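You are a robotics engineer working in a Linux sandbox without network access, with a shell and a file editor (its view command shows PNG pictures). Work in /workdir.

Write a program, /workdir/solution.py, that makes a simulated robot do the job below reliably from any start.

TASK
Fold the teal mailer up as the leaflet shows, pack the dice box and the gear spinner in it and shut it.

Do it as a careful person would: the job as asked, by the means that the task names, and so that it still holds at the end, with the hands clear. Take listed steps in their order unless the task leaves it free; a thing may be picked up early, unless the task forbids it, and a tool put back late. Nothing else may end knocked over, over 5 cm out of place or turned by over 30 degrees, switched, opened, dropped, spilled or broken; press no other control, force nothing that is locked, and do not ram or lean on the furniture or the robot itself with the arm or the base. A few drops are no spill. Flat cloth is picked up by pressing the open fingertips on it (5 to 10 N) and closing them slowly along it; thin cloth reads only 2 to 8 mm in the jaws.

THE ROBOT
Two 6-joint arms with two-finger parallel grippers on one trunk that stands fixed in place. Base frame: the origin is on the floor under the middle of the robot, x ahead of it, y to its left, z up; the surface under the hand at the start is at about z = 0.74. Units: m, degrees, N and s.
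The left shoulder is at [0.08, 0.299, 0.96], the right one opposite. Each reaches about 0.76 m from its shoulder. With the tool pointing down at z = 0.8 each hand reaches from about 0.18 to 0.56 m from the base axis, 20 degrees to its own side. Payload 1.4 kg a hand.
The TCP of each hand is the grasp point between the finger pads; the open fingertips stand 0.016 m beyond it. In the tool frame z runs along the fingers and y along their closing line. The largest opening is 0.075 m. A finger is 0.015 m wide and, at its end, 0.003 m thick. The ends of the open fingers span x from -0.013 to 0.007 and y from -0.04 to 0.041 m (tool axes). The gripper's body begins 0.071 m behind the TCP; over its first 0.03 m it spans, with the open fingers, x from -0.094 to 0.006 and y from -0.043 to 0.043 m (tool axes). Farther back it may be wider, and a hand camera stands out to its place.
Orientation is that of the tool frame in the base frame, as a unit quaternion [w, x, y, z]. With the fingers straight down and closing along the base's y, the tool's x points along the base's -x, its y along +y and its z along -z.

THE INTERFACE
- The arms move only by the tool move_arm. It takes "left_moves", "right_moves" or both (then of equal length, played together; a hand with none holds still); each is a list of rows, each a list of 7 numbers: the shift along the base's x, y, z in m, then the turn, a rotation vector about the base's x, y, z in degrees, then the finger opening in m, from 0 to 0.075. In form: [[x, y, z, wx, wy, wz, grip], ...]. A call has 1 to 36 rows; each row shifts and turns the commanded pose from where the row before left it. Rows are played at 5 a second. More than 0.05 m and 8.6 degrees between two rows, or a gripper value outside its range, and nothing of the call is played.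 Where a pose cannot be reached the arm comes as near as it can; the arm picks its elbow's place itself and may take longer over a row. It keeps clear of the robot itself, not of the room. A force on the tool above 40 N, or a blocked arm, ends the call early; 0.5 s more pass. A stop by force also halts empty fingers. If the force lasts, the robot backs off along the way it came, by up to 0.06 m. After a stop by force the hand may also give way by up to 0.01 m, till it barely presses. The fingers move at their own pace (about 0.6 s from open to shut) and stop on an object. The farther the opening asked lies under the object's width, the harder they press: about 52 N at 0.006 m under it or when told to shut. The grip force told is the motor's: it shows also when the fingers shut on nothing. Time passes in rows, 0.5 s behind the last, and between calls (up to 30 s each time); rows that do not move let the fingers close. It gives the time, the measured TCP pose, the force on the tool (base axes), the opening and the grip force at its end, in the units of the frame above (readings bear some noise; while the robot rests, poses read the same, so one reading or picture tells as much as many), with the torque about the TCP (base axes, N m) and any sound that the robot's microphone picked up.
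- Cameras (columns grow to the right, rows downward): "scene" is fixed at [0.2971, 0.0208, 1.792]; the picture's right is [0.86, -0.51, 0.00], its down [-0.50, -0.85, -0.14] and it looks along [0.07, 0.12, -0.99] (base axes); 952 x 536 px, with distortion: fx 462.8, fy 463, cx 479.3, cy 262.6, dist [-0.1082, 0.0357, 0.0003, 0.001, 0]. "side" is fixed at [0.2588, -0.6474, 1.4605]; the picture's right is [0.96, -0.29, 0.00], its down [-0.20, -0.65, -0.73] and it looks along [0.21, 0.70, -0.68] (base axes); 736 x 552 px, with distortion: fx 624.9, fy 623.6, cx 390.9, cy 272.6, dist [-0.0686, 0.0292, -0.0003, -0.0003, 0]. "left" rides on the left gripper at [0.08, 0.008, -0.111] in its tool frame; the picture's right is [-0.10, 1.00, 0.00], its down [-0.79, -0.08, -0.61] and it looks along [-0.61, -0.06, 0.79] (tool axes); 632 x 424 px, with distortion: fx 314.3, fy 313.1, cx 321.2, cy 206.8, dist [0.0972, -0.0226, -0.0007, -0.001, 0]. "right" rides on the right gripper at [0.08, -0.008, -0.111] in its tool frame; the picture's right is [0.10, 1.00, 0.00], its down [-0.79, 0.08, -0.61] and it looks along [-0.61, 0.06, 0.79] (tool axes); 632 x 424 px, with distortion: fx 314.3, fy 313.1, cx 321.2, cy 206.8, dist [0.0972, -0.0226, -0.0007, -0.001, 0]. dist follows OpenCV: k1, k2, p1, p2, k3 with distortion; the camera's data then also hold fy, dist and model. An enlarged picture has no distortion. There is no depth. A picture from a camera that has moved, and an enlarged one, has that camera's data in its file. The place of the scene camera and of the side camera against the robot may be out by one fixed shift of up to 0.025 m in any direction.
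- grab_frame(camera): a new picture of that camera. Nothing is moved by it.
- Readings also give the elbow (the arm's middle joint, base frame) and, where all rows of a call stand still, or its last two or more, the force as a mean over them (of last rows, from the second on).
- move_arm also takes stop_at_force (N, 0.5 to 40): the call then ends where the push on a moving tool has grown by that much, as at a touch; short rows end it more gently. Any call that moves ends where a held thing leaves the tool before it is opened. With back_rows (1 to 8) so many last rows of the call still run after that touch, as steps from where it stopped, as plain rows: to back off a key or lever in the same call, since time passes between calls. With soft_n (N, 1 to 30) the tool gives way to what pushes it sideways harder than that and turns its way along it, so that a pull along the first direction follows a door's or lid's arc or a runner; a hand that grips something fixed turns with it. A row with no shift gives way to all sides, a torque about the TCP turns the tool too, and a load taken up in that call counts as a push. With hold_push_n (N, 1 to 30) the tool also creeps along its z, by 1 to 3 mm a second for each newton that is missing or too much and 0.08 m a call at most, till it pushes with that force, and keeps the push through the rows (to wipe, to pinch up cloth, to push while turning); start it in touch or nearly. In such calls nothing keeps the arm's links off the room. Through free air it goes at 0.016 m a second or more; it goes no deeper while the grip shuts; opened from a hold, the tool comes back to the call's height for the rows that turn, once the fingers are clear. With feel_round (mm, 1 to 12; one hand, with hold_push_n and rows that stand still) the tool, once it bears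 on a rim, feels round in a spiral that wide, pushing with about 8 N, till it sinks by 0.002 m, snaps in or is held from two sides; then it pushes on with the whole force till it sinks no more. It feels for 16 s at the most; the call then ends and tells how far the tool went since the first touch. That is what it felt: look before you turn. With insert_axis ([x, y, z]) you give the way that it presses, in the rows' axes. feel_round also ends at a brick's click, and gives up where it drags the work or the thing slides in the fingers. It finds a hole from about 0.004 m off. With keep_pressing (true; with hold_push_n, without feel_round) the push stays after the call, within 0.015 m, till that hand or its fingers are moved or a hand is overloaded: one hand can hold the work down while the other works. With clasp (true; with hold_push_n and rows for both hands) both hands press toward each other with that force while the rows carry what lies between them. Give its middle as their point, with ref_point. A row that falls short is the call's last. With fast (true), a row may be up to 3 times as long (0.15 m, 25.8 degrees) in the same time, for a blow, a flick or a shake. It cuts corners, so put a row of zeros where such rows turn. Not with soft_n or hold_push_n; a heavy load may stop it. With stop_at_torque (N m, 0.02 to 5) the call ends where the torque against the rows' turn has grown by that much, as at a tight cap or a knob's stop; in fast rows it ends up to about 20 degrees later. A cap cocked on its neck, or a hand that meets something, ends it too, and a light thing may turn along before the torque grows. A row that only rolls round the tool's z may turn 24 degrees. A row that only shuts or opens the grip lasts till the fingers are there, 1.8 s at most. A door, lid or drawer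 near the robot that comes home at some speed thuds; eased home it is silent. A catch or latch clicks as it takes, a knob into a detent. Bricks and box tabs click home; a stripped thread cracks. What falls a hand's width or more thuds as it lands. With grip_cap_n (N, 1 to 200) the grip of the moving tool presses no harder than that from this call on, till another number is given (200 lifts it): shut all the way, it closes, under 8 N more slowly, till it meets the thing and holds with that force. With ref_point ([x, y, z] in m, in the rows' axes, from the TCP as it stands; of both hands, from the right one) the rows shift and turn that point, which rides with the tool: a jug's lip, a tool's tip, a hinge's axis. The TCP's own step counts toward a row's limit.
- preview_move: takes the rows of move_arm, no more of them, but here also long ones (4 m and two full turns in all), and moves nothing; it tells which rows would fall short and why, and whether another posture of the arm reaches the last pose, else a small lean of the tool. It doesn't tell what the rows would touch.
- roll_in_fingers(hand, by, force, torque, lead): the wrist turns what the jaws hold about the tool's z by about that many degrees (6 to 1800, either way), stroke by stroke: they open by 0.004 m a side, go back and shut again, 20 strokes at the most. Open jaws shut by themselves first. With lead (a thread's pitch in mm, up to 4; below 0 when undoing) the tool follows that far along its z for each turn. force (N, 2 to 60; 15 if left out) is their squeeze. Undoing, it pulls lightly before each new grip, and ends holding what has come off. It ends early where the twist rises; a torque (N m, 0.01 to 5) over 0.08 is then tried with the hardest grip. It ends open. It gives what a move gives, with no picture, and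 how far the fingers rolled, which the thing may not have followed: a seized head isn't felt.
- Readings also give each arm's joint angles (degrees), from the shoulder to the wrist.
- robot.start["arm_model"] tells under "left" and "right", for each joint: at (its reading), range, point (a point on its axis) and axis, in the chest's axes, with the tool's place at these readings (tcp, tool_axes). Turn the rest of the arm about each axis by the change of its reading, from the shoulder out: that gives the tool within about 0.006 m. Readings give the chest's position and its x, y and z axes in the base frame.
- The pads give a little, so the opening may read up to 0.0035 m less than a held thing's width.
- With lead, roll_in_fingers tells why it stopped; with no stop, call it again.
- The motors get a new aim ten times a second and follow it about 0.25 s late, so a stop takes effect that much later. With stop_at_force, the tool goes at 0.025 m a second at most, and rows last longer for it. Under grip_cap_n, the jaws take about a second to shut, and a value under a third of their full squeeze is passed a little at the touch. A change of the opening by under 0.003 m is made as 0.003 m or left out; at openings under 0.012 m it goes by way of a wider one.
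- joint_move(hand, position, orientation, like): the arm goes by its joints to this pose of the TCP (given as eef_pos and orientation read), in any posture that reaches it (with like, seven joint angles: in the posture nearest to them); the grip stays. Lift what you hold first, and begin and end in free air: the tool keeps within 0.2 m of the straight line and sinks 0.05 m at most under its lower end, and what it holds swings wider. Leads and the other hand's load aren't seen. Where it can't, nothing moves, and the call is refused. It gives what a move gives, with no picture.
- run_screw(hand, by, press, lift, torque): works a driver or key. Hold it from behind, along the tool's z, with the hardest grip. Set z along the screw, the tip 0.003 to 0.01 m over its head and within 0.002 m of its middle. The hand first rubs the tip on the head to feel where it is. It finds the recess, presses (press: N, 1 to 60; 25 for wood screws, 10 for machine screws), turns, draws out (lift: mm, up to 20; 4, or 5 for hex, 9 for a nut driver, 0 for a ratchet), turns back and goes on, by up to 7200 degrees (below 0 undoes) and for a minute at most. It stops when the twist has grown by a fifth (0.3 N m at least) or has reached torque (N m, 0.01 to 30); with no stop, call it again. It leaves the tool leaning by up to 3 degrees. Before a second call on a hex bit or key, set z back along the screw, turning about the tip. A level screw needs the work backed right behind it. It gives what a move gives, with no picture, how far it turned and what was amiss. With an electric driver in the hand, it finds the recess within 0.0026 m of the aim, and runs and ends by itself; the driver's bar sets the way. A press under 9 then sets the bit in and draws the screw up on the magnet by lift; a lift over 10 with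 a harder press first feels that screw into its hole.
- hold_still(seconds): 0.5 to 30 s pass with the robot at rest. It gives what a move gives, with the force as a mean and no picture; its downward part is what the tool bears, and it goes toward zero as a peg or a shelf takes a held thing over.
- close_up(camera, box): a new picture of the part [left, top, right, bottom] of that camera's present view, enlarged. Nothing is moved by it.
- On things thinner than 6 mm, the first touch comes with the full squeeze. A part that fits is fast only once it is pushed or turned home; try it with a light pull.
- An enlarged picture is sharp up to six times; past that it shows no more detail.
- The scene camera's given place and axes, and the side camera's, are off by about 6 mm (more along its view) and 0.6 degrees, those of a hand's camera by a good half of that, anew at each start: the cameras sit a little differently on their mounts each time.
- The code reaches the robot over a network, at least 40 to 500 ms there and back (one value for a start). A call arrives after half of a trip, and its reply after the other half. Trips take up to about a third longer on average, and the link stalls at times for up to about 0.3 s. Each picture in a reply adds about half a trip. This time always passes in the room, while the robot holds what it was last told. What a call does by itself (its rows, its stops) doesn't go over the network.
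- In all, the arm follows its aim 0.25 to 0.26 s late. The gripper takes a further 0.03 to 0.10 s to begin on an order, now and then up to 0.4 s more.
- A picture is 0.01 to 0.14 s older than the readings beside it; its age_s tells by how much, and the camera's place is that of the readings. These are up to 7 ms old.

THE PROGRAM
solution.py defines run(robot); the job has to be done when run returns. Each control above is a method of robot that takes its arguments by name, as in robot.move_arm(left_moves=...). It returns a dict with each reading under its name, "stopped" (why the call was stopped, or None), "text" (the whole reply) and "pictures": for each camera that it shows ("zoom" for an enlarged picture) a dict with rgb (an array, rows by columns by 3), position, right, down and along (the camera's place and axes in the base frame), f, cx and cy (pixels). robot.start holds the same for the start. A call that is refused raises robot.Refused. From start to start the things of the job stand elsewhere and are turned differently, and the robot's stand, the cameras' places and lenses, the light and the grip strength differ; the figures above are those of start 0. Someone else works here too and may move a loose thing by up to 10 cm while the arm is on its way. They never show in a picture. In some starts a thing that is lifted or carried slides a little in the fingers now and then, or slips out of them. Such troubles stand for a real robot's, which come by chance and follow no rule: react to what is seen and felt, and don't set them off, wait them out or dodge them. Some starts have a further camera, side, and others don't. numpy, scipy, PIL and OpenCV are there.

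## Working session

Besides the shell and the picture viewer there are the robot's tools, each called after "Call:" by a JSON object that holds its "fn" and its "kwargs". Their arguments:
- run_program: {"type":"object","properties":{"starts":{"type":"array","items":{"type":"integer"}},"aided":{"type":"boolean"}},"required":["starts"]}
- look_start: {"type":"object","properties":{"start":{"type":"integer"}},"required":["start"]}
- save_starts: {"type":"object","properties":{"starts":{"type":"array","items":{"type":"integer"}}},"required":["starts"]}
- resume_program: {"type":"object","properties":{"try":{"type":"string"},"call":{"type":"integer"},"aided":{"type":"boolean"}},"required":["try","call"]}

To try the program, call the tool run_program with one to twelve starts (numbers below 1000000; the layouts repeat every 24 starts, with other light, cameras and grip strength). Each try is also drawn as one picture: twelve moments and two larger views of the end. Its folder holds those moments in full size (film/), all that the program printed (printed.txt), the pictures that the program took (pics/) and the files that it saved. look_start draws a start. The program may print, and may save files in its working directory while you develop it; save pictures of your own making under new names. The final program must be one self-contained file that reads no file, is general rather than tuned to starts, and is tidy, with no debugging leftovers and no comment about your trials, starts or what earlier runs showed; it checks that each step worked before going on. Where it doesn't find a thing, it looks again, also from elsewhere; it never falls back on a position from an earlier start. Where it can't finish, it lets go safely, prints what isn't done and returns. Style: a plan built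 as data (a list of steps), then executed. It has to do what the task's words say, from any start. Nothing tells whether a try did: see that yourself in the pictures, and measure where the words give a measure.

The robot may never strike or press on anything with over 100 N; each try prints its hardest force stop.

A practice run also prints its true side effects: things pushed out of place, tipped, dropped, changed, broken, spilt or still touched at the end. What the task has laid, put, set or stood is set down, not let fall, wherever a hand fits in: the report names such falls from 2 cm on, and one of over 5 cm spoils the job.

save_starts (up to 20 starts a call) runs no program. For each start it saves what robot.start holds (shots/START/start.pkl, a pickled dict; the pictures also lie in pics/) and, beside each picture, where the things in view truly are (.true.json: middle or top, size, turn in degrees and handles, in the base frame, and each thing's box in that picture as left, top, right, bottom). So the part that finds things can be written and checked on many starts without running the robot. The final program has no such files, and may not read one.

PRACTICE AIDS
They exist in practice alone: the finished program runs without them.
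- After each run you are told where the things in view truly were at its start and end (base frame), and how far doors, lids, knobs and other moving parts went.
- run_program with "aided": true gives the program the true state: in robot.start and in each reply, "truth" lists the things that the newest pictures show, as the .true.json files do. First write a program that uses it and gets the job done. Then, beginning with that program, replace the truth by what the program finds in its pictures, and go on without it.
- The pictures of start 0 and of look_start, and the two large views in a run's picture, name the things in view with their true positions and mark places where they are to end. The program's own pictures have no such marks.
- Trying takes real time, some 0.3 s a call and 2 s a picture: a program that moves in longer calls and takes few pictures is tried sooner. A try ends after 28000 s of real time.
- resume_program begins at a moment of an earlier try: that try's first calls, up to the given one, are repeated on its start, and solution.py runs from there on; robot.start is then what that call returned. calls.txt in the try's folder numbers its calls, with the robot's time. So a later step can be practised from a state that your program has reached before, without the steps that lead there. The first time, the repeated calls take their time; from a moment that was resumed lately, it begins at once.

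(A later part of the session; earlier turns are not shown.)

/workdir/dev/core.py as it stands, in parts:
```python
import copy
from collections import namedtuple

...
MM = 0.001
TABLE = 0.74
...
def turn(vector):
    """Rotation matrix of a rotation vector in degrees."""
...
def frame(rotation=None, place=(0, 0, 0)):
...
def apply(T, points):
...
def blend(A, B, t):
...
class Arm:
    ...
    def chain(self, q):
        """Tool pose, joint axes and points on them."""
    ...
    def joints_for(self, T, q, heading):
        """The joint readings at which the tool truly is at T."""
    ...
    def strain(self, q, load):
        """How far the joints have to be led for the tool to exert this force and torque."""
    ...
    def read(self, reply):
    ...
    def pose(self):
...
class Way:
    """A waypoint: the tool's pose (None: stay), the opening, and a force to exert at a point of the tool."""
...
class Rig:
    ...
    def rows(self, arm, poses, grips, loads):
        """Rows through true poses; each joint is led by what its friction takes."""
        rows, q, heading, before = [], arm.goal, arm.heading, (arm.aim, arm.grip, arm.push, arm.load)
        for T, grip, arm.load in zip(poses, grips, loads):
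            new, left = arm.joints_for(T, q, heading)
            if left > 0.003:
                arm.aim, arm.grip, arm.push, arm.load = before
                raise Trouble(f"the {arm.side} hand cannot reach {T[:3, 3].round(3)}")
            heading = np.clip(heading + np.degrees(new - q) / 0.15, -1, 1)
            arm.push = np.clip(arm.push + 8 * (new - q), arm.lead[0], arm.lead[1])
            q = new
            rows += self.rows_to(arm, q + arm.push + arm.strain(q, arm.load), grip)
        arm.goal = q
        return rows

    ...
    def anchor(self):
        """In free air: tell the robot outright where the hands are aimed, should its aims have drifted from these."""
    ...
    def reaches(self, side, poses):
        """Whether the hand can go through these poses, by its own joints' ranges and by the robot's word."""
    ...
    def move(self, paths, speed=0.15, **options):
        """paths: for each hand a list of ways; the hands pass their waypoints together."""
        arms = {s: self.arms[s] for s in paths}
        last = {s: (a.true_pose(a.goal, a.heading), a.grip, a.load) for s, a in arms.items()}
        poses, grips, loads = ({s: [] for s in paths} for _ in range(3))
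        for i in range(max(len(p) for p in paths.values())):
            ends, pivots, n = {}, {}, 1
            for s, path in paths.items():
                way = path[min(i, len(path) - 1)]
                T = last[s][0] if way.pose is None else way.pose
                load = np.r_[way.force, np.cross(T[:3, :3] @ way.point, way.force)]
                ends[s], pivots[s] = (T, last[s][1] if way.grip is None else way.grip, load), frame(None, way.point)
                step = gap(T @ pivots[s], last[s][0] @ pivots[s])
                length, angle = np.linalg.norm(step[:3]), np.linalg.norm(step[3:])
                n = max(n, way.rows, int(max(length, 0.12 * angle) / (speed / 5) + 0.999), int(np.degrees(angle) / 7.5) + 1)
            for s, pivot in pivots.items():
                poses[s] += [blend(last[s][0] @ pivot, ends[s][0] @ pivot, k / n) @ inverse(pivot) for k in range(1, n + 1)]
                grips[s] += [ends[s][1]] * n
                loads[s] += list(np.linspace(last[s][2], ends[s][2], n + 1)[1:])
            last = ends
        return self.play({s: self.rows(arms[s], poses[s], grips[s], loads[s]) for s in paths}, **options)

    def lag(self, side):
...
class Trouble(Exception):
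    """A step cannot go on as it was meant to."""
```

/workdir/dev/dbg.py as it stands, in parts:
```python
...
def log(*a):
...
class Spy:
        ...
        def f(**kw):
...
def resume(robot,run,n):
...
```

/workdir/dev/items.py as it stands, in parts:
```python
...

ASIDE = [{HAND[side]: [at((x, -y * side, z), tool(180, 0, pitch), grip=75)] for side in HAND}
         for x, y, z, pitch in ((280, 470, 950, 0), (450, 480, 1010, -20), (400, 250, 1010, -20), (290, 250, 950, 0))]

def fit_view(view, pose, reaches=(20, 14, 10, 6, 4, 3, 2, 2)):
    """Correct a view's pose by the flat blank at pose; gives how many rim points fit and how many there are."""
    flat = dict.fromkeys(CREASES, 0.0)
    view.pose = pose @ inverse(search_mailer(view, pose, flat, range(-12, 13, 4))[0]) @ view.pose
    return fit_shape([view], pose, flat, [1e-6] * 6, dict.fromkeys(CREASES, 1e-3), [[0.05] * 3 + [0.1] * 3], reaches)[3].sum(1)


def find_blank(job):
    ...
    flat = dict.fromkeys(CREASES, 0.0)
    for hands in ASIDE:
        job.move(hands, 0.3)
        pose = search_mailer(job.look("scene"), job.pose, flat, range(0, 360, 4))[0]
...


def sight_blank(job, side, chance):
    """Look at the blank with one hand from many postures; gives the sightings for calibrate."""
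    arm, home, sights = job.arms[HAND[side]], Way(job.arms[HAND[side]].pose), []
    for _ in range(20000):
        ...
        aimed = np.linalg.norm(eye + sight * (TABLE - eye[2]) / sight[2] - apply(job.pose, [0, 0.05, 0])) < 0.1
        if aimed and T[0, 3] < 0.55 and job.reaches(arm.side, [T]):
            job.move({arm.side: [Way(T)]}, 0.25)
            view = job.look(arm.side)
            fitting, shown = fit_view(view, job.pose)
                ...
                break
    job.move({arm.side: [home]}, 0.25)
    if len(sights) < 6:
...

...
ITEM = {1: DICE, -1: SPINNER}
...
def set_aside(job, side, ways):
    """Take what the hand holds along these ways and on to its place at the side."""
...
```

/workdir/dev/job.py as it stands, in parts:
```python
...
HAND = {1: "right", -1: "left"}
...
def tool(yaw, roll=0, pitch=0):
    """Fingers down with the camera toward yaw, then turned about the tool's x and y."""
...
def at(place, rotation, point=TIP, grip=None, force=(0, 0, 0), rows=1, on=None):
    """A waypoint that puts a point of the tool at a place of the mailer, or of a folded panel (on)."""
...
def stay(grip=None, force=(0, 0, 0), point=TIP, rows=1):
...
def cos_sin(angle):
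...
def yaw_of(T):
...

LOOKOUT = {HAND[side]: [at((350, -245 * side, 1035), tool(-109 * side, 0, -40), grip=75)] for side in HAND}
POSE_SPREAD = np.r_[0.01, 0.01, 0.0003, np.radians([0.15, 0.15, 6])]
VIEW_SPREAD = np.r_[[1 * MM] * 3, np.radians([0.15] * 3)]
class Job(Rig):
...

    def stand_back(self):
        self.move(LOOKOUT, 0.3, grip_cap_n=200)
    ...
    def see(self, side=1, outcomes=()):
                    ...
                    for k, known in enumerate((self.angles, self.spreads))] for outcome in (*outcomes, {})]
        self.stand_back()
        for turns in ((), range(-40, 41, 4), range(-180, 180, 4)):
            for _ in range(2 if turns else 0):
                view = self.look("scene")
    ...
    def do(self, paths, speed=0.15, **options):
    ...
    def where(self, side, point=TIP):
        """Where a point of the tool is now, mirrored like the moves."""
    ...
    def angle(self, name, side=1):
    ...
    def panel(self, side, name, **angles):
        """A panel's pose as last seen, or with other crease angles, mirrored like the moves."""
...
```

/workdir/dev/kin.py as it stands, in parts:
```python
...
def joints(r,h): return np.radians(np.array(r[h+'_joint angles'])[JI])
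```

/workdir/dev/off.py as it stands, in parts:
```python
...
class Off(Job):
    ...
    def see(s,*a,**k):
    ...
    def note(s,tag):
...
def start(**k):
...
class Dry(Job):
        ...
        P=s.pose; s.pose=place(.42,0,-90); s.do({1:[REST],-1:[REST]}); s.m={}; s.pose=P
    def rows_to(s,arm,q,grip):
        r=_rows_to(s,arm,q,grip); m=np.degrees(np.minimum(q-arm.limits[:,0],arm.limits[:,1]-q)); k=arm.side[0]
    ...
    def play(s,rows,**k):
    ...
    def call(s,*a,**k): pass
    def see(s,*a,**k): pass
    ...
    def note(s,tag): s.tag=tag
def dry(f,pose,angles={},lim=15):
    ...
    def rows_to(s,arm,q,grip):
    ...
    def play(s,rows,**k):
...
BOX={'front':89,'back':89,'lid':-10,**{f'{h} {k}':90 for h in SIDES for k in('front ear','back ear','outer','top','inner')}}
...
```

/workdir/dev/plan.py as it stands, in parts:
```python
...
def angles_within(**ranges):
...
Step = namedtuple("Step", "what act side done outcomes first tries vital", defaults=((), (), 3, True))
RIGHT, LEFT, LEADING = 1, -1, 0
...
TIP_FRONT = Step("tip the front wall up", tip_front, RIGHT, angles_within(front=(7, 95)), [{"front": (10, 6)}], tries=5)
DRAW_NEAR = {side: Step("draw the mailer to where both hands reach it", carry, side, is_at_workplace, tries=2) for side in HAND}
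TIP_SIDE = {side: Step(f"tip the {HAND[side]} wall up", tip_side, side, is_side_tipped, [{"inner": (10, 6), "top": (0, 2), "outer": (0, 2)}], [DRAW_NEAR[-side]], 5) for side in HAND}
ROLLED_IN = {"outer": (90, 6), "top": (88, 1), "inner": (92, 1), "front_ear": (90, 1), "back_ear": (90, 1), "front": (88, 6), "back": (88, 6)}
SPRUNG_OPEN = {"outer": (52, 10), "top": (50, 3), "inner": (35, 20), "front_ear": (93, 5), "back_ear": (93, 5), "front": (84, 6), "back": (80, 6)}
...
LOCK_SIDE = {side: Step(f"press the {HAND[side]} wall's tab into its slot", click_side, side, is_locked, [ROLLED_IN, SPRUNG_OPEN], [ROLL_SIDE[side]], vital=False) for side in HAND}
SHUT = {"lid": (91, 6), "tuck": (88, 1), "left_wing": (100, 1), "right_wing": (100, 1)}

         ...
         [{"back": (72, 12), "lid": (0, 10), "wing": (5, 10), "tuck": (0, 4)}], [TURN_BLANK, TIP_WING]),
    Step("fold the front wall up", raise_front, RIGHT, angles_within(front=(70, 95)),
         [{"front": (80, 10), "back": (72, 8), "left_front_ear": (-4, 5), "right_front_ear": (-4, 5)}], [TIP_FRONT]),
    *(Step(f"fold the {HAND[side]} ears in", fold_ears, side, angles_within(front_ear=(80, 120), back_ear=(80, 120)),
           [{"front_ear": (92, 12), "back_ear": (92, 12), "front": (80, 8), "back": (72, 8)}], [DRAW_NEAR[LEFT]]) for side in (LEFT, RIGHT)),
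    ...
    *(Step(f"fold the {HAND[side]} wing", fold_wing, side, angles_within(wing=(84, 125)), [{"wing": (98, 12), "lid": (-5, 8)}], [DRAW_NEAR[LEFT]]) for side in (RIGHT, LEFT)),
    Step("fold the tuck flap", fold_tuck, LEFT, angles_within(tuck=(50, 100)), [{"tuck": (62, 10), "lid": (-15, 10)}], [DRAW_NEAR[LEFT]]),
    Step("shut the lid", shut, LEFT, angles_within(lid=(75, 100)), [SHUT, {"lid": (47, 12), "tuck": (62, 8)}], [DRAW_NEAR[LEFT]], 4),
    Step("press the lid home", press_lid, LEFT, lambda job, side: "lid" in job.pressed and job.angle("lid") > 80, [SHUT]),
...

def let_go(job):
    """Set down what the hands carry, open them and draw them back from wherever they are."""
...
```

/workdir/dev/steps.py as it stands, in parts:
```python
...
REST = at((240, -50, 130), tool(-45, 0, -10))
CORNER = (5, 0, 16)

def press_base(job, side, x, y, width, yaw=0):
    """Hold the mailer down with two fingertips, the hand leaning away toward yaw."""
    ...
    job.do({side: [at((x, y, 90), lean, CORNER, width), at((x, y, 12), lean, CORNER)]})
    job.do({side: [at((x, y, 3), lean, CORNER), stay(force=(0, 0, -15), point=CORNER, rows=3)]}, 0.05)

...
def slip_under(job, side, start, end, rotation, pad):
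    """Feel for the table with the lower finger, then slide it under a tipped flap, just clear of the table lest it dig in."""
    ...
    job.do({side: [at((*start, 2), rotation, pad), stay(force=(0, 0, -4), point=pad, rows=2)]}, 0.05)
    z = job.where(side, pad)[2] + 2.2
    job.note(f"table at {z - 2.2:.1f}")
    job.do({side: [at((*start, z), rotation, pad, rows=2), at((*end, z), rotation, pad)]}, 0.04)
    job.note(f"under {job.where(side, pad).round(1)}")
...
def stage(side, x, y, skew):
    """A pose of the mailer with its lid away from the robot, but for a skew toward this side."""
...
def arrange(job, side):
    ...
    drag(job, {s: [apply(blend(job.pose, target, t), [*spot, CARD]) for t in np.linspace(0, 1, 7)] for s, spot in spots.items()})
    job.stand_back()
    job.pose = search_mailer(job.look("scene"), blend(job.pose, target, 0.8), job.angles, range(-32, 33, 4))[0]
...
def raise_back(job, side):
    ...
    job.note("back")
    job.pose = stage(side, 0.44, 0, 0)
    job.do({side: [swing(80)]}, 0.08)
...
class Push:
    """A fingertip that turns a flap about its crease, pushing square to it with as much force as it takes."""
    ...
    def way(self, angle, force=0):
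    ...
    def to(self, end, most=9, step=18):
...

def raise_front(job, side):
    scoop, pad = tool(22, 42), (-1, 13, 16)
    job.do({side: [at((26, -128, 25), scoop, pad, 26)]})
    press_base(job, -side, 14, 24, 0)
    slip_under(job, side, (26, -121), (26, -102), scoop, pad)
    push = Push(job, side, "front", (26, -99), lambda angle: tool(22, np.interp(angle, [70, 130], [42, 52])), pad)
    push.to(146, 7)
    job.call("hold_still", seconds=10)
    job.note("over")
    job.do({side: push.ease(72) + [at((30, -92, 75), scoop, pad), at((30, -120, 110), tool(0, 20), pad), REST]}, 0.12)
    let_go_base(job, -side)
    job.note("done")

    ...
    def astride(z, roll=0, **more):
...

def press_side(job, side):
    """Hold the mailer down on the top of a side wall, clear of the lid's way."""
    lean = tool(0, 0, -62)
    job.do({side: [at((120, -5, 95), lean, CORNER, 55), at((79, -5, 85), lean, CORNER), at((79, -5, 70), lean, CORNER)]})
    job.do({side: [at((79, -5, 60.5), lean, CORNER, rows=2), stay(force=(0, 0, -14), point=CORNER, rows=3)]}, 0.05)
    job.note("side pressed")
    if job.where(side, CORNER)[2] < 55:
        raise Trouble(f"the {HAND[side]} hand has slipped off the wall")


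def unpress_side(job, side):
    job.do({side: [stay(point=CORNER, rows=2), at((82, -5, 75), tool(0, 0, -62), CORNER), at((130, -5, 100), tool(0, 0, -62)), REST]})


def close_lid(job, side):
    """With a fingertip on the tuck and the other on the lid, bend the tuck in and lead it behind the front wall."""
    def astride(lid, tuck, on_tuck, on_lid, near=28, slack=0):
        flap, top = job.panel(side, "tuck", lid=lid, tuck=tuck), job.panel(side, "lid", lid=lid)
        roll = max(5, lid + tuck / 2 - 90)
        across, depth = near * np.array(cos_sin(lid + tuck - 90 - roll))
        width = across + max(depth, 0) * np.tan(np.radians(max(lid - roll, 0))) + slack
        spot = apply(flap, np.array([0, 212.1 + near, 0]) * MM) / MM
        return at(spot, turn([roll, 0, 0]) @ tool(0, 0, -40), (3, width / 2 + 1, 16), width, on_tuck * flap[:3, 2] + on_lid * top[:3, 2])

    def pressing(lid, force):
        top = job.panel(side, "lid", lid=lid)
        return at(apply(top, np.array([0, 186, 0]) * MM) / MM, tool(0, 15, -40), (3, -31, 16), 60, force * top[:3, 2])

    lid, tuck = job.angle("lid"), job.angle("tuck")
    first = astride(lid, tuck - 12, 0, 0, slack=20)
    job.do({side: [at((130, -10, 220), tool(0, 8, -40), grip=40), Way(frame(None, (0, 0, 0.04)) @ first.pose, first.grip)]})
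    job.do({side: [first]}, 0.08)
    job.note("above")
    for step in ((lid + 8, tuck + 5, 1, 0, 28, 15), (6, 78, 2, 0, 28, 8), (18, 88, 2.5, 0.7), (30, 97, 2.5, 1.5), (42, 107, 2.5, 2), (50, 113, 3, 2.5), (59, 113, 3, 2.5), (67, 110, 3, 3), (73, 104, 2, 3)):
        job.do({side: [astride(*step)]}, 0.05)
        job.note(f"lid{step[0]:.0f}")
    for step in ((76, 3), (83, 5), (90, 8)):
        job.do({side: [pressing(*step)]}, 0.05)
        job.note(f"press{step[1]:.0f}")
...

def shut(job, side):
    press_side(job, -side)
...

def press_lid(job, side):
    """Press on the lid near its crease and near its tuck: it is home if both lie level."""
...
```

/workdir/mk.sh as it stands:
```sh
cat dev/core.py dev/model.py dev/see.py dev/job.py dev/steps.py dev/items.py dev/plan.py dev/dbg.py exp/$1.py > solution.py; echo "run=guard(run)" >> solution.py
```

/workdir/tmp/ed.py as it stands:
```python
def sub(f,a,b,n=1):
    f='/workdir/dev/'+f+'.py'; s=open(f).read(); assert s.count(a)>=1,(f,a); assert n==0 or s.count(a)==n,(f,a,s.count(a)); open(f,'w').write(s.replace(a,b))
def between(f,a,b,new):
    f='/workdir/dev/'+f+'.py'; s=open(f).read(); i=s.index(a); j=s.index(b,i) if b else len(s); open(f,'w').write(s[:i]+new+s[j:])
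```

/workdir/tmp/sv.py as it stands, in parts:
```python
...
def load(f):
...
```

```bash
cd /workdir && cat > tmp/e1.py <<'E'
exec(open('/workdir/tmp/ed.py').read())
# core: planning leaves the arms untouched when a pose is out of reach; travel by joints
between('core','''        rows, q, heading, before = []''','''    def rows_to''','''        rows, q, heading = [], arm.goal, arm.heading
        for T, grip, arm.load in zip(poses, grips, loads):
            new, left = arm.joints_for(T, q, heading)
            if left > 0.003:
                raise OutOfReach(f"the {arm.side} hand cannot reach {T[:3, 3].round(3)}")
            heading = np.clip(heading + np.degrees(new - q) / 0.15, -1, 1)
            arm.push = np.clip(arm.push + 8 * (new - q), arm.lead[0], arm.lead[1])
            q = new
            rows += self.rows_to(arm, q + arm.push + arm.strain(q, arm.load), grip)
        arm.goal = q
        return rows

''')
sub('core','''        return self.play({s: self.rows(arms[s], poses[s], grips[s], loads[s]) for s in paths}, **options)
''','''        drafts = {s: copy.copy(arm) for s, arm in arms.items()}
        rows = {s: self.rows(drafts[s], poses[s], grips[s], loads[s]) for s in paths}
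        for s, draft in drafts.items():
            vars(arms[s]).update(vars(draft))
        return self.play(rows, **options)

    def travel(self, poses):
        """Take open hands through free air to these poses: straight if their joints allow it, else by the joints."""
        try:
            self.move({side: [Way(T, 0.075)] for side, T in poses.items()}, 0.3, grip_cap_n=200)
        except OutOfReach:
            self.move({side: [Way(None, 0.075)] for side in poses}, grip_cap_n=200)
            for side, T in poses.items():
                arm = self.arms[side]
                arm.goal = arm.joints_for(T, arm.q0, arm.heading)[0]
                arm.aim = arm.chain(arm.goal)[0]
        self.anchor()
''')
sub('core','''    """A step cannot go on as it was meant to."""''','''    """A step cannot go on as it was meant to."""


class OutOfReach(Trouble):
    """A move was not begun because a hand cannot follow it."""''')
sub('job','''LOOKOUT = {HAND[side]: [at((350, -245 * side, 1035), tool(-109 * side, 0, -40), grip=75)] for side in HAND}
''','''LOOKOUT = {HAND[side]: at((350, -245 * side, 1035), tool(-109 * side, 0, -40)).pose for side in HAND}
ASIDE = [{HAND[side]: at((x, -y * side, z), tool(180, 0, pitch)).pose for side in HAND}
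         for x, y, z, pitch in ((280, 470, 950, 0), (450, 480, 1010, -20), (400, 250, 1010, -20), (290, 250, 950, 0))]
''')
between('items','ASIDE = [','def fit_view','')
between('job','    def stand_back','    def see','')
sub('job','''        self.stand_back()
        for turns in ((), range(-40, 41, 4), range(-180, 180, 4)):
''','''        for hands, turns in ((LOOKOUT, ()), (LOOKOUT, range(-40, 41, 4)), (ASIDE[0], range(-180, 180, 4)), (ASIDE[2], range(-180, 180, 4))):
            self.travel(hands)
''')
sub('items','job.move(hands, 0.3)','job.travel(hands)',2)
sub('items','job.stand_back()','job.travel(LOOKOUT)')
sub('steps','job.stand_back()','job.travel(LOOKOUT)')
sub('items','arm, home, sights = job.arms[HAND[side]], Way(job.arms[HAND[side]].pose), []','arm, home, sights = job.arms[HAND[side]], job.arms[HAND[side]].pose, []')
sub('items','job.reaches(arm.side, [T]):','job.reaches(arm.side, [blend(arm.pose, T, t) for t in (0.25, 0.5, 0.75, 1)]):')
sub('items','''            job.move({arm.side: [Way(T)]}, 0.25)
''','''            job.travel({arm.side: T})
''')
sub('items','job.move({arm.side: [home]}, 0.25)','job.travel({arm.side: home})')
# front wall
sub('steps','def press_base(job, side, x, y, width, yaw=0):','def press_base(job, side, x, y, width, yaw=0, force=(0, 0, -15)):')
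sub('steps','stay(force=(0, 0, -15), point=CORNER, rows=3)]}, 0.05)','stay(force=force, point=CORNER, rows=3)]}, 0.05)')
sub('steps','''    z = job.where(side, pad)[2] + 2.2
    job.note(f"table at {z - 2.2:.1f}")
''','''    table = job.where(side, pad)[2]
    z = table + 2.2 if table > -4.5 else 3.5
    job.note(f"table at {table:.1f}")
''')
sub('steps','job.pose = stage(side, 0.44, 0, 0)','job.pose = stage(side, 0.475, 0, 0)')
between('steps','def raise_front','''    job.call("hold_still", seconds=10)''','''def raise_front(job, side):
    """Push the front wall over as far as it goes, so that it springs back to about square."""
    scoop, pad, now = tool(22, 42), (-1, 13, 16), job.angle("front")
    push = Push(job, side, "front", (26, -99), lambda angle: tool(22, np.interp(angle, [70, 130], [42, 52])), pad)
    job.do({side: [at((26, -128, 25 if now < 35 else 95), scoop, pad, 26)]})
    press_base(job, -side, 14, 24, 0, force=(0, -2, -20))
    if now < 35:
        slip_under(job, side, (26, -121), (26, -102), scoop, pad)
    else:
        job.do({side: [push.way(now - 12)]}, 0.08)
    push.to(156, 7)
''')
sub('plan','''    Step("fold the front wall up", raise_front, RIGHT, angles_within(front=(70, 95)),
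         [{"front": (80, 10), "back": (72, 8), "left_front_ear": (-4, 5), "right_front_ear": (-4, 5)}], [TIP_FRONT]),
''','''    Step("fold the front wall up", raise_front, RIGHT, angles_within(front=(60, 95)), [FRONT_UP], [TIP_FRONT]),
    Step("crease the front wall till it stands square", raise_front, RIGHT, angles_within(front=(83, 95)), [FRONT_UP], tries=2, vital=False),
''')
sub('plan','''ROLLED_IN = {''','''FRONT_UP = {"front": (84, 10), "back": (72, 8), "left_front_ear": (-4, 5), "right_front_ear": (-4, 5)}
ROLLED_IN = {''')
# closing without a holder
sub('steps','''    """Hold the mailer down on the top of a side wall, clear of the lid's way."""''','''    """Hold the mailer down on the top of a side wall, leaning well out of the other hand's way."""''')
sub('steps','''at((79, -5, 85), lean, CORNER), at((79, -5, 70), lean, CORNER)]})''','''at((75, -5, 85), lean, CORNER), at((75, -5, 70), lean, CORNER)]})''')
sub('steps','''at((79, -5, 60.5), lean, CORNER, rows=2)''','''at((75, -5, 60.5), lean, CORNER, rows=2)''')
sub('steps','CORNER)[2] < 55','CORNER)[2] < 48')
between('steps','def shut(job','def press_lid','')
sub('plan','"shut the lid", shut,','"shut the lid", close_lid,')
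between('steps','    for step in ((lid + 8, tuck + 5','    for step in ((76, 3)','''    bends = ((0, tuck + 5, 1, 0, 28, 15), (6, 78, 2, 0, 28, 8), (18, 88, 2.5, 0.7), (30, 97, 2.5, 1.5), (42, 107, 2.5, 2),
             (50, 114, 3, 2.5), (59, 114, 3, 2.5), (67, 110, 3, 3), (73, 104, 2, 3))
    for k, (angle, *bend) in enumerate(bends):
        job.do({side: [astride(max(angle, min(lid + 4 + k, 50)) if k else lid + 6, *bend)]}, 0.05)
        job.note(f"lid{angle:.0f}")
''')
between('plan','def let_go(job)',None,'''def let_go(job, side):
    """Set down what a hand carries, or open it and draw it back from wherever it is."""
    arm = job.arms[HAND[side]]
    T = arm.pose
    if side in job.held and arm.width / MM > ITEM[side].width - 8:
        high = frame(T[:3, :3], [T[0, 3], T[1, 3], TABLE + 0.1])
        set_aside(job, side, [Way(high), Way(frame(None, (0, -0.15 * side, 0)) @ high)])
    elif T[2, 3] < TABLE + 0.25 and np.linalg.norm(T[:2, 3] - job.pose[:2, 3]) < 0.35 or T[2, 3] < TABLE + 0.1:
        job.move({arm.side: [Way(T, rows=2), Way(T, min(arm.width + 0.025, 0.075), rows=4)]})
        job.move({arm.side: [Way(frame(None, 0.04 * ([0, 0, 1] - T[:3, 2])) @ T)]}, 0.1)


def attempt(job, act, side):
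    """Whether act went through; where it did not, the hands let go."""
    try:
        act(job, side)
        return True
    except (Trouble, job.robot.Refused) as trouble:
        job.note(f"== TROUBLE {trouble}")
    for hand in (-side, side):
        with contextlib.suppress(Trouble, job.robot.Refused):
            let_go(job, hand)
    job.held.clear()
    return False


def carry_out(job, step):
    """Try a step until it is seen to be done."""
    side = step.side or job.lead
    for _ in range(step.tries):
        if step.done(job, side):
            return True
        for preparation in step.first:
            carry_out(job, preparation)
        job.note(f"== {step.what}")
        attempt(job, step.act, side)
        if job.surveyed:
            job.see(side, step.outcomes)
    return step.done(job, side)
''')
sub('core','import copy\n','import contextlib\nimport copy\n')
E
python3 tmp/e1.py && cat > tmp/d3.py <<'E'
exec(open('/workdir/dev/off.py').read())
Dry.anchor=lambda s:None
def clamp(job,side,way,t=0): job.do({side:[way,stay(0)]})
def go(f,side,pose,angles={}):
    print(f.__name__,end=' '); dry(lambda j:(j.__dict__.update(pressed=set()),j.travel(LOOKOUT),j.m.clear(),f(j,side),j.move({h:[Way(T)] for h,T in LOOKOUT.items()})),pose,angles,8)
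for s in (1,-1):
    P=stage(s,.385,.045,31); go(raise_back,s,(P[0,3],P[1,3],yaw_of(P)))
for P in ((.465,0,-90),(.49,.01,-86),(.49,-.01,-94)):
    go(tip_front,1,P,{'back':72}); go(raise_front,1,P,{'back':72}); go(raise_front,1,P,{'back':72,'front':78});  go(carry,-1,P,{'back':72,'front':86})
for P in ((.409,0,-90),(.432,.02,-86)):
  for lid in (-15,35,47): go(close_lid,-1,P,{**BOX,'tuck':62,'lid':lid})
E
python3 tmp/d3.py; grep -n "lid -\|BOX" dev/off.py | head -3
```

```text
raise_back (np.float64(0.385), np.float64(-0.045), np.float64(-121.0))  OUT after there: the right hand cannot reach [ 0.551 -0.165  0.882]
raise_back (np.float64(0.385), np.float64(0.045), np.float64(-59.00000000000001))  OUT after there: the left hand cannot reach [0.551 0.165 0.882]
tip_front (0.465, 0, -90) r4:7>0 
raise_front (0.465, 0, -90) apart:11>under [  26.  -102.     4.2]/L.plate~R.m2 
raise_front (0.465, 0, -90) apart:11>0/L.plate~R.m2 
carry (0.465, 0, -90)  
tip_front (0.49, 0.01, -86)  OUT after 0: the right hand cannot reach [ 0.429 -0.025  0.773]
raise_front (0.49, 0.01, -86) apart:15>under [  26.  -102.     4.2]/L.plate~R.p2 
raise_front (0.49, 0.01, -86) apart:15>0/L.plate~R.p2 
carry (0.49, 0.01, -86)  
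tip_front (0.49, -0.01, -94) r4:2>0 
raise_front (0.49, -0.01, -94) apart:14>under [  26.  -102.     4.2]/L.plate~R.p1 
raise_front (0.49, -0.01, -94) apart:14>0/L.plate~R.p1 
carry (0.49, -0.01, -94)  
close_lid (0.409, 0, -90)  
close_lid (0.409, 0, -90)  
close_lid (0.409, 0, -90)  
close_lid (0.432, 0.02, -86)  
close_lid (0.432, 0.02, -86)  
close_lid (0.432, 0.02, -86)  
97:BOX={'front':89,'back':89,'lid':-10,**{f'{h} {k}':90 for h in SIDES for k in('front ear','back ear','outer','top','inner')}}
101:    r=Sim(pose=pose,angles={**BOX,**angles},latched=SIDES,**k)
```

```bash
cd /workdir && python3 - <<'E'
exec(open('/workdir/tmp/ed.py').read())
sub('steps','job.pose = stage(side, 0.475, 0, 0)','job.pose = stage(side, 0.453, 0, 0)')
E
cat > tmp/d4.py <<'E'
exec(open('/workdir/tmp/d3.py').read().split('for s in')[0])
for s in (1,):
    P=stage(s,.385,.045,31); print(end=' '); dry(lambda j:(j.travel(LOOKOUT),j.m.clear(),raise_back(j,s)),(P[0,3],P[1,3],yaw_of(P)),{},15)
for P in ((.453,0,-90),(.468,.01,-86),(.468,-.01,-94)):
    go(tip_front,1,P,{'back':72})
E
python3 tmp/d4.py; for r in runs/059_start* runs/062_start* runs/064_start*; do awk '/== fold the back wall up/{f=1} f&&/SEE/{printf "%s ",$4; exit}' $r/log.txt; done
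```

```text
 (np.float64(0.385), np.float64(-0.045), np.float64(-121.0)) r4:7>there 
tip_front (0.453, 0, -90)  
tip_front (0.468, 0.01, -86) r4:3>0 OUT after 0: the right hand cannot reach [ 0.404 -0.025  0.799]
tip_front (0.468, -0.01, -94)  
446,2,-92 445,-6,-89 442,7,-92 443,4,-92 377,-44,-123 441,6,-92 444,-3,-89 438,7,-94 440,4,-93 442,-9,-87 443,4,-92 440,1,-93 446,3,-94 433,1,-94 441,-5,-88 439,3,-93 380,-49,-121 
```

```bash
cd /workdir && python3 - <<'E'
exec(open('/workdir/tmp/ed.py').read())
sub('steps','job.pose = stage(side, 0.453, 0, 0)','job.pose = stage(side, 0.45, 0, 0)')
sub('core','if left > 0.003:','if left > 0.01:')
E
cat > exp/g2.py <<'E'
def run(robot):
    j=resume(robot,'064_start13',546)
    go(j,'shut the lid')
E
sh mk.sh g2
```

```text
(no output)
```

Call:
{"fn": "resume_program", "kwargs": {"try": "064_start13", "call": 546, "aided": true}}

```text
start 13: the program ran to its end; ended at 1177 s after 76 calls; force stops 0; side effects: none; picture: runs/065_start13/film.png
truly, at the start (base frame, m): teal mailer middle [0.421, -0.161, 0.741], turned -20.0 degrees; dice box middle [0.353, -0.409, 0.749], turned 31.0 degrees; teal mailer inside top [0.422, -0.158, 0.743], turned -20.0 degrees; gear spinner middle [0.427, 0.224, 0.748], turned 135.0 degrees; teal mailer left front ear middle [0.296, -0.201, 0.741], turned to -0.0 degrees (shut 90.0, open 0.0); teal mailer front wall middle [0.392, -0.238, 0.741], turned to 0.0 degrees (shut 90.0, open 0.0); teal mailer left outer wall middle [0.314, -0.122, 0.741], turned to -0.0 degrees (shut 90.0, open 0.0); teal mailer left wall top middle [0.282, -0.11, 0.741], turned to -0.0 degrees (shut 90.0, open 0.0); teal mailer left inner wall middle [0.251, -0.098, 0.741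], turned to -0.0 degrees (shut 90.0, open 0.0); teal mailer right front ear middle [0.489, -0.272, 0.741], turned to -0.0 degrees (shut 90.0, open 0.0); teal mailer left back ear middle [0.353, -0.05, 0.741], turned to 0.0 degrees (shut 90.0, open 0.0); teal mailer back wall middle [0.449, -0.084, 0.741], turned to -0.0 degrees (shut 90.0, open 0.0); teal mailer right outer wall middle [0.527, -0.201, 0.741], turned to -0.0 degrees (shut 90.0, open 0.0); teal mailer right wall top middle [0.559, -0.213, 0.741], turned to -0.0 degrees (shut 90.0, open 0.0); teal mailer right back ear middle [0.545, -0.121, 0.741], turned to 0.0 degrees (shut 90.0, open 0.0); teal mailer right inner wall middle [0.59, -0.224, 0.741], turned to -0.0 degrees (shut 90.0, open 0.0)
truly, at the end (base frame, m): teal mailer middle [0.513, 0.013, 0.741], turned -91.0 degrees; dice box middle [0.51, -0.012, 0.752], turned -1.0 degrees; teal mailer inside top [0.517, 0.013, 0.743], turned -91.0 degrees; gear spinner middle [0.52, 0.045, 0.751], turned 115.0 degrees; teal mailer tuck flap middle [0.457, 0.013, 0.852], turned to 55.6 degrees (shut 90.0, open 0.0); teal mailer left lid wing middle [0.51, 0.081, 0.814], turned to 99.9 degrees (shut 90.0, open 0.0); teal mailer right lid wing middle [0.509, -0.055, 0.814], turned to 99.8 degrees (shut 90.0, open 0.0); teal mailer left wall top middle [0.513, 0.093, 0.802], turned to 93.3 degrees (shut 90.0, open 0.0); teal mailer right wall top middle [0.512, -0.067, 0.802], turned to 94.7 degrees (shut 90.0, open 0.0); teal mailer left front ear middle [0.485, 0.093, 0.77], turned to 89.5 degrees (shut 90.0, open 0.0); teal mailer right front ear middle [0.483, -0.067, 0.77], turned to 89.5 degrees (shut 90.0, open 0.0); teal mailer left outer wall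 middle [0.514, 0.096, 0.772], turned to 89.6 degrees (shut 90.0, open 0.0); teal mailer right outer wall middle [0.512, -0.071, 0.772], turned to 89.6 degrees (shut 90.0, open 0.0); teal mailer left inner wall middle [0.513, 0.089, 0.772], turned to 86.0 degrees (shut 90.0, open 0.0); teal mailer right inner wall middle [0.512, -0.063, 0.772], turned to 84.6 degrees (shut 90.0, open 0.0); teal mailer lid middle [0.523, 0.013, 0.832], turned to 52.8 degrees (shut 90.0, open 0.0)
truly, parts that move: teal mailer left front ear turns from 90 (shut) to 0 (open) degrees: -0 at the start, -6.2 to 157.7 on the way, 89.5 at the end; teal mailer front wall turns from 90 (shut) to 0 (open) degrees: 0 at the start, 0 to 137.9 on the way, 90.8 at the end; teal mailer left outer wall turns from 90 (shut) to 0 (open) degrees: -0 at the start, -0.1 to 90.5 on the way, 89.6 at the end; teal mailer left wall top turns from 90 (shut) to 0 (open) degrees: -0 at the start, -1.5 to 98.4 on the way, 93.3 at the end; teal mailer left inner wall turns from 90 (shut) to 0 (open) degrees: -0 at the start, -0 to 110 on the way, 86 at the end; teal mailer right front ear turns from 90 (shut) to 0 (open) degrees: -0 at the start, -6.2 to 166.3 on the way, 89.5 at the end; teal mailer left back ear turns from 90 (shut) to 0 (open) degrees: 0 at the start, -1.2 to 163.1 on the way, 89.5 at the end; teal mailer back wall turns from 90 (shut) to 0 (open) degrees: -0 at the start, -0.1 to 135.2 on the way, 91.1 at the end
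```

```bash
cd /workdir && cat > tmp/cl.sh <<'E'
for r in "$@"; do echo $r; grep -E ' (above|lid[-0-9]+|press[0-9]|closed):|TROUBLE|!!' runs/$r/log.txt | awk '/above: /{f=1} /closed/{print; f=0} f' | sed -E 's/^\[[0-9]+\] [0-9]+s //; s/ [lr][wti]=[-0-9]+//g; s/ back=[0-9]+//; s/ R\([^)]*\) F\([^)]*\) w[0-9]+//; s/ F\([^)]*\)//; s/ \| / /; s/tuck=/t/; s/ lid=/ l/' | tr '\n' ';' | sed 's/closed/\nclosed/g' | head -${N:-3}; echo; done
E
sh tmp/cl.sh 065_start13
```

```text
065_start13
above: d-1,1,0[(1, 0)] L(-3,-9,151) w48;lid0: t75 l40 d-1,4,-1[(1, 0)] L(-1,-13,134) w48;lid6: t77 d-1,6,-2[(1, 0)] L(-1,-13,132) w43;lid18: l47 d-2,13,-1[(1, 0)] L(0,-15,122) w36;lid30: l52 d-2,13,-1[(1, 0)] L(2,-17,115) w36;lid42: t78 l56 d-3,19,0[(1, 0)] L(2,-15,111) w33;lid50: l60 d-3,22,0[(1, 0)] L(1,-18,106) w30;lid59: l66 d-3,23,-1[(1, 0)] L(2,-21,96) w30;lid67: l70 d-3,24,-1[(1, 0)] L(2,-25,86) w33;lid73: t73 l76 d-4,22,-1[(1, 0)] L(3,-30,76) w33;press3: t68 l82 d-2,12,0[(1, 0)] L(2,-54,71) w60;press5: t54 front=90 l85 d-2,12,0 L(0,-54,66) w60;press8: t45 l86 d-2,12,0 L(-1,-54,64) w60;
closed: t60 l50 d-2,14,0[(1, 0)];above:  d-1,0,0[(1, 0)] L(-4,-32,128) w49;lid0: t68 l56 d-1,0,0[(1, 0)] L(-1,-31,108) w55;lid6:  d-1,6,1[(1, 0)] L(0,-26,109) w47;lid18: t68 l59 d-2,16,5[(1, 0)] L(1,-24,105) w40;lid30: l63 d-2,19,4[(1, 0)] L(4,-23,100) w37;lid42: l65 d-3,19,4[(1, 0)] L(4,-26,98) w33;lid50: l66 d-2,21,3[(1, 0)];lid59: l71 d-3,23,3 L(5,-28,88) w30;lid67: l76 d-2,23,3 L(5,-30,77) w33;lid73: l81 d-2,23,2[(1, 0)] L(5,-33,68) w33;press3: t64 l84 d-2,19,4[(1, 0)] L(2,-56,68) w60;press5: t52 l86 d-2,19,4 L(1,-56,65) w60;press8: t42 l87 d-2,19,4;
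closed: t56 l52 d0,22,4;above:  d0,0,0 L(-3,-35,126) w48;lid0: t66 l57 d0,0,0 L(-2,-34,106) w55;lid6: l59 d0,4,-1 L(1,-25,109) w47;lid18: l63 d0,7,-2 L(1,-24,106) w40;lid30: l67 d-1,12,-3 L(5,-27,97) w37;lid42:  d0,16,-4;lid50: t67 l68 d-1,19,-4;lid59: l73 d-1,21,-4 L(5,-28,86) w30;lid67: l77 d-1,21,-4 L(6,-31,76) w33;lid73: l81 d-1,21,-4 L(6,-33,68) w33;press3: t65 l84 d0,17,-4[(1, 0)] L(3,-57,68) w60;press5: t54 l86 d0,17,-4 L(1,-57,65) w60;press8: t44 l86 d0,17,-4;
```

```bash
cd /workdir && cat > tmp/d4.py <<'E'
exec(open('/workdir/tmp/d3.py').read().split('for s in')[0])
def mk(pitch,end):
  def reopen(job, side):
    def grip(lid, tuck, out=0, **more):
        c,s=cos_sin(pitch)
        return at((45 + s * out, 240 + c * out, 1.35), turn([-90, 0, 0]) @ tool(0, 0, -pitch), on=job.panel(side, "tuck", lid=lid, tuck=tuck), **more)
    lid, now = job.angle("lid"), job.angle("tuck")
    press_side(job,-side); job.note('p')
    job.do({side: [grip(lid, now, 100, grip=45), grip(lid, now, 45)]}); job.note('a')
    clamp(job, side, grip(lid, now)); job.note('g')
    job.do({side: [grip(*angles) for angles in np.linspace((lid, now), end, 8)[1:]]}); job.note('t')
    job.do({side: [grip(*angles) for angles in np.linspace(end, (5, 62), 5)[1:]] + [stay(35, rows=3), grip(5, 62, 70), REST]})
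    unpress_side(job,-side)
  return reopen
for pitch in (60,75,90):
  print(pitch)
  for P in ((.415,0,-90),(.455,.01,-85),(.455,-.01,-95)):
    for lid,tuck in ((25,68),(53,58)): go(mk(pitch,(-28,100)),-1,P,{**BOX,'tuck':tuck,'lid':lid})
E
python3 tmp/d4.py
```

```text
60
reopen (0.415, 0, -90) l3:-0>p OUT after p: the left hand cannot reach [0.341 0.169 0.924]
reopen (0.415, 0, -90) l3:6>p OUT after p: the left hand cannot reach [0.321 0.194 0.928]
reopen (0.455, 0.01, -85) l3:-0>p OUT after p: the left hand cannot reach [0.365 0.165 0.915]
reopen (0.455, 0.01, -85) l3:-0>p OUT after p: the left hand cannot reach [0.337 0.187 0.915]
reopen (0.455, -0.01, -95) l3:6>p OUT after p: the left hand cannot reach [0.387 0.158 0.913]
reopen (0.455, -0.01, -95) l3:3>p OUT after p: the left hand cannot reach [0.352 0.186 0.914]
75
reopen (0.415, 0, -90) l3:7>p l4:7>p OUT after p: the left hand cannot reach [0.368 0.164 0.902]
reopen (0.415, 0, -90) l3:-0>p OUT after p: the left hand cannot reach [0.336 0.187 0.903]
reopen (0.455, 0.01, -85) l4:5>p OUT after p: the left hand cannot reach [0.392 0.17  0.902]
reopen (0.455, 0.01, -85) l3:-0>p OUT after p: the left hand cannot reach [0.355 0.184 0.894]
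reopen (0.455, -0.01, -95) l4:-0>p OUT after p: the left hand cannot reach [0.424 0.151 0.891]
reopen (0.455, -0.01, -95) l3:8>p OUT after p: the left hand cannot reach [0.377 0.178 0.891]
90
reopen (0.415, 0, -90) l6:1>p OUT after p: the left hand cannot reach [0.379 0.194 0.943]
reopen (0.415, 0, -90) l6:2>p OUT after p: the left hand cannot reach [0.353 0.201 0.932]
reopen (0.455, 0.01, -85) l6:0>p OUT after p: the left hand cannot reach [0.408 0.187 0.923]
reopen (0.455, 0.01, -85) l6:0>p OUT after p: the left hand cannot reach [0.374 0.193 0.91 ]
reopen (0.455, -0.01, -95) l6:1>p OUT after p: the left hand cannot reach [0.411 0.192 0.949]
reopen (0.455, -0.01, -95) l6:3>p OUT after p: the left hand cannot reach [0.382 0.201 0.938]
```

```bash
cd /workdir && sed -i 's/turn(\[-90, 0, 0\]) @ tool(0, 0, -pitch)/turn([-90, 0, 0]) @ tool(180, 0, pitch)/; s/for pitch in (60,75,90)/for pitch in (70,90,105)/; s/((.415,0,-90),(.455,.01,-85),(.455,-.01,-95))/((.415,0,-90),(.455,.01,-85))/' tmp/d4.py && python3 tmp/d4.py; python3 - <<'E'
import pickle,numpy as np
s=pickle.load(open('/workdir/shots/22/start.pkl','rb')); print(np.array(s['arm_model']['left']['range']).round().tolist())
E
```

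```text
70
reopen (0.415, 0, -90) l4:7>p l5:7>p OUT after p: the left hand cannot reach [0.359 0.154 0.891]
reopen (0.415, 0, -90) l5:3>p OUT after p: the left hand cannot reach [0.327 0.163 0.857]
reopen (0.455, 0.01, -85) l4:3>p OUT after p: the left hand cannot reach [0.385 0.158 0.891]
reopen (0.455, 0.01, -85) l5:6>p OUT after p: the left hand cannot reach [0.352 0.172 0.872]
90
reopen (0.415, 0, -90) l4:-0>p OUT after p: the left hand cannot reach [0.395 0.169 0.904]
reopen (0.415, 0, -90) l4:2>p l5:6>p OUT after p: the left hand cannot reach [0.362 0.161 0.854]
reopen (0.455, 0.01, -85) l4:5>p l5:3>p OUT after p: the left hand cannot reach [0.424 0.169 0.892]
reopen (0.455, 0.01, -85) l5:3>p OUT after p: the left hand cannot reach [0.388 0.166 0.854]
105
reopen (0.415, 0, -90) l4:1>p OUT after p: the left hand cannot reach [0.383 0.215 0.985]
reopen (0.415, 0, -90) l4:-0>p OUT after p: the left hand cannot reach [0.382 0.178 0.901]
reopen (0.455, 0.01, -85) l4:-0>p OUT after p: the left hand cannot reach [0.398 0.216 0.977]
reopen (0.455, 0.01, -85) l4:2>p OUT after p: the left hand cannot reach [0.404 0.183 0.901]
[[-148.0, 173.0], [-88.0, 118.0], [0.0, 0.0], [2.0, 175.0], [-88.0, 88.0], [2.0, 178.0], [-118.0, 118.0]]
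```

```bash
cd /workdir && cat > tmp/e1.py <<'E'
exec(open('/workdir/tmp/ed.py').read())
between('steps','def press_side','def close_lid','''def press_side(job, side):
    """Hold the mailer down on the top of a side wall, near the front, leaning well out of the way."""
    lean = tool(0, 0, -62)
    job.do({side: [at((120, -28, 90), lean, CORNER, 30), at((100, -28, 76), lean, CORNER), at((76, -28, 72), lean, CORNER)]})
    job.do({side: [at((76, -28, 60.5), lean, CORNER, rows=2), stay(force=(0, 0, -14), point=CORNER, rows=3)]}, 0.05)
    job.note("side pressed")
    if job.where(side, CORNER)[2] < 48:
        raise Trouble(f"the {HAND[side]} hand has slipped off the wall")


def unpress_side(job, side):
    job.do({side: [stay(point=CORNER, rows=2), at((82, -28, 75), tool(0, 0, -62), CORNER), at((130, -28, 100), tool(0, 0, -62)), REST]})


def reopen_lid(job, side):
    """With a finger's flank under the tuck's edge, bend the half shut lid back till it stays open."""
    def under(lid, force=0, short=(0, 0, 0)):
        edge = apply(job.panel(side, "tuck", lid=lid), np.array([0, 266, 1.35]) * MM) / MM
        return at(edge + short, tool(0, 42, -25), (-1, -8, -4), 0, -force * job.panel(side, "lid", lid=lid)[:3, 2])

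    now = job.angle("lid")
    press_side(job, -side)
    job.do({side: [under(now, short=(0, -55, 25)), under(now, short=(0, -12, -10))]})
    job.note("before")
    for lid in np.linspace(now, -45, 6):
        job.do({side: [under(lid, 1.5)]}, 0.1)
        job.note("back")
    job.do({side: [under(-25), under(-5), under(10, short=(0, -25, 25)), REST]}, 0.1)
    unpress_side(job, -side)


''')
between('steps','    bends = ((0, tuck','    for step in ((76, 3)','''    for step in ((lid + 8, tuck + 5, 1, 0, 28, 15), (6, 78, 2, 0, 28, 8), (18, 88, 2.5, 0.7), (30, 97, 2.5, 1.5), (42, 107, 2.5, 2),
                 (50, 114, 3, 2.5), (59, 114, 3, 2.5), (67, 110, 3, 3), (73, 104, 2, 3)):
        job.do({side: [astride(*step)]}, 0.05)
        job.note(f"lid{step[0]:.0f}")
''')
sub('plan','''    Step("fold the tuck flap", fold_tuck, LEFT, angles_within(tuck=(50, 100)), [{"tuck": (62, 10), "lid": (-15, 10)}], [DRAW_NEAR[LEFT]]),
''','''    FOLD_TUCK,
''')
sub('plan','''SHUT = {''','''FOLD_TUCK = Step("fold the tuck flap", fold_tuck, LEFT, angles_within(tuck=(56, 100)), [{"tuck": (62, 10), "lid": (-15, 10)}], [DRAW_NEAR[LEFT]])
REOPEN_LID = Step("open the half shut lid again", reopen_lid, LEFT, angles_within(lid=(-60, 5)), [{"lid": (-5, 15), "tuck": (58, 8)}])
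SHUT = {''')
sub('plan','''{"lid": (47, 12), "tuck": (62, 8)}], [DRAW_NEAR[LEFT]], 4)''','''{"lid": (45, 12), "tuck": (62, 8)}], [REOPEN_LID, FOLD_TUCK, DRAW_NEAR[LEFT]], 4)''')
E
python3 tmp/e1.py; cat > tmp/d4.py <<'E'
exec(open('/workdir/tmp/d3.py').read().split('for s in')[0])
for P in ((.415,0,-90),(.455,.01,-85),(.455,-.01,-95)):
    for lid,tuck in ((25,68),(53,58)): go(reopen_lid,-1,P,{**BOX,'tuck':tuck,'lid':lid})
E
python3 tmp/d4.py; sh mk.sh g2
```

```text
reopen_lid (0.415, 0, -90)  
reopen_lid (0.415, 0, -90) body:30>side pressed 
reopen_lid (0.455, 0.01, -85)  
reopen_lid (0.455, 0.01, -85)  
reopen_lid (0.455, -0.01, -95)  
reopen_lid (0.455, -0.01, -95)  
```

Call:
{"fn": "resume_program", "kwargs": {"try": "064_start13", "call": 546, "aided": true}}

```text
start 13: the program ran to its end; ended at 1493 s after 199 calls; force stops 0; side effects: none; picture: runs/066_start13/film.png
truly, at the start (base frame, m): teal mailer middle [0.421, -0.161, 0.741], turned -20.0 degrees; dice box middle [0.353, -0.409, 0.749], turned 31.0 degrees; teal mailer inside top [0.422, -0.158, 0.743], turned -20.0 degrees; gear spinner middle [0.427, 0.224, 0.748], turned 135.0 degrees; teal mailer left front ear middle [0.296, -0.201, 0.741], turned to -0.0 degrees (shut 90.0, open 0.0); teal mailer front wall middle [0.392, -0.238, 0.741], turned to 0.0 degrees (shut 90.0, open 0.0); teal mailer left outer wall middle [0.314, -0.122, 0.741], turned to -0.0 degrees (shut 90.0, open 0.0); teal mailer left wall top middle [0.282, -0.11, 0.741], turned to -0.0 degrees (shut 90.0, open 0.0); teal mailer left inner wall middle [0.251, -0.098, 0.741], turned to -0.0 degrees (shut 90.0, open 0.0); teal mailer right front ear middle [0.489, -0.272, 0.741], turned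 to -0.0 degrees (shut 90.0, open 0.0); teal mailer left back ear middle [0.353, -0.05, 0.741], turned to 0.0 degrees (shut 90.0, open 0.0); teal mailer back wall middle [0.449, -0.084, 0.741], turned to -0.0 degrees (shut 90.0, open 0.0); teal mailer right outer wall middle [0.527, -0.201, 0.741], turned to -0.0 degrees (shut 90.0, open 0.0); teal mailer right wall top middle [0.559, -0.213, 0.741], turned to -0.0 degrees (shut 90.0, open 0.0); teal mailer right back ear middle [0.545, -0.121, 0.741], turned to 0.0 degrees (shut 90.0, open 0.0); teal mailer right inner wall middle [0.59, -0.224, 0.741], turned to -0.0 degrees (shut 90.0, open 0.0)
truly, at the end (base frame, m): teal mailer middle [0.449, 0.007, 0.741], turned -91.0 degrees; dice box middle [0.446, -0.019, 0.752], turned 0.0 degrees; teal mailer inside top [0.453, 0.007, 0.743], turned -91.0 degrees; gear spinner middle [0.456, 0.041, 0.751], turned 114.0 degrees; teal mailer left lid wing middle [0.448, 0.075, 0.818], turned to 99.8 degrees (shut 90.0, open 0.0); teal mailer right lid wing middle [0.445, -0.061, 0.818], turned to 99.9 degrees (shut 90.0, open 0.0); teal mailer left wall top middle [0.451, 0.087, 0.802], turned to 93.2 degrees (shut 90.0, open 0.0); teal mailer right wall top middle [0.447, -0.073, 0.802], turned to 93.7 degrees (shut 90.0, open 0.0); teal mailer tuck flap middle [0.397, 0.008, 0.858], turned to 56.5 degrees (shut 90.0, open 0.0); teal mailer left outer wall middle [0.451, 0.09, 0.772], turned to 89.6 degrees (shut 90.0, open 0.0); teal mailer right outer wall middle [0.447, -0.077, 0.772], turned to 89.6 degrees (shut 90.0, open 0.0); teal mailer left inner wall middle [0.45, 0.083, 0.772], turned to 86.1 degrees (shut 90.0, open 0.0); teal mailer right inner wall middle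 [0.447, -0.069, 0.772], turned to 85.6 degrees (shut 90.0, open 0.0); teal mailer lid middle [0.461, 0.007, 0.834], turned to 49.2 degrees (shut 90.0, open 0.0); teal mailer front wall middle [0.398, 0.008, 0.772], turned to 90.8 degrees (shut 90.0, open 0.0); teal mailer back wall middle [0.5, 0.006, 0.772], turned to 91.1 degrees (shut 90.0, open 0.0)
truly, parts that move: teal mailer left front ear turns from 90 (shut) to 0 (open) degrees: -0 at the start, -0 to 89.4 on the way, 89.4 at the end; teal mailer front wall turns from 90 (shut) to 0 (open) degrees: 0 at the start, 0 to 91.3 on the way, 90.8 at the end; teal mailer left outer wall turns from 90 (shut) to 0 (open) degrees: -0 at the start, -0 to 89.6 on the way, 89.6 at the end; teal mailer left wall top turns from 90 (shut) to 0 (open) degrees: -0 at the start, -0 to 93.4 on the way, 93.2 at the end; teal mailer left inner wall turns from 90 (shut) to 0 (open) degrees: -0 at the start, -0 to 86.1 on the way, 86.1 at the end; teal mailer right front ear turns from 90 (shut) to 0 (open) degrees: -0 at the start, -0 to 89.5 on the way, 89.5 at the end; teal mailer left back ear turns from 90 (shut) to 0 (open) degrees: 0 at the start, 0 to 89.5 on the way, 89.5 at the end; teal mailer back wall turns from 90 (shut) to 0 (open) degrees: -0 at the start, -0 to 91.3 on the way, 91.1 at the end
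```

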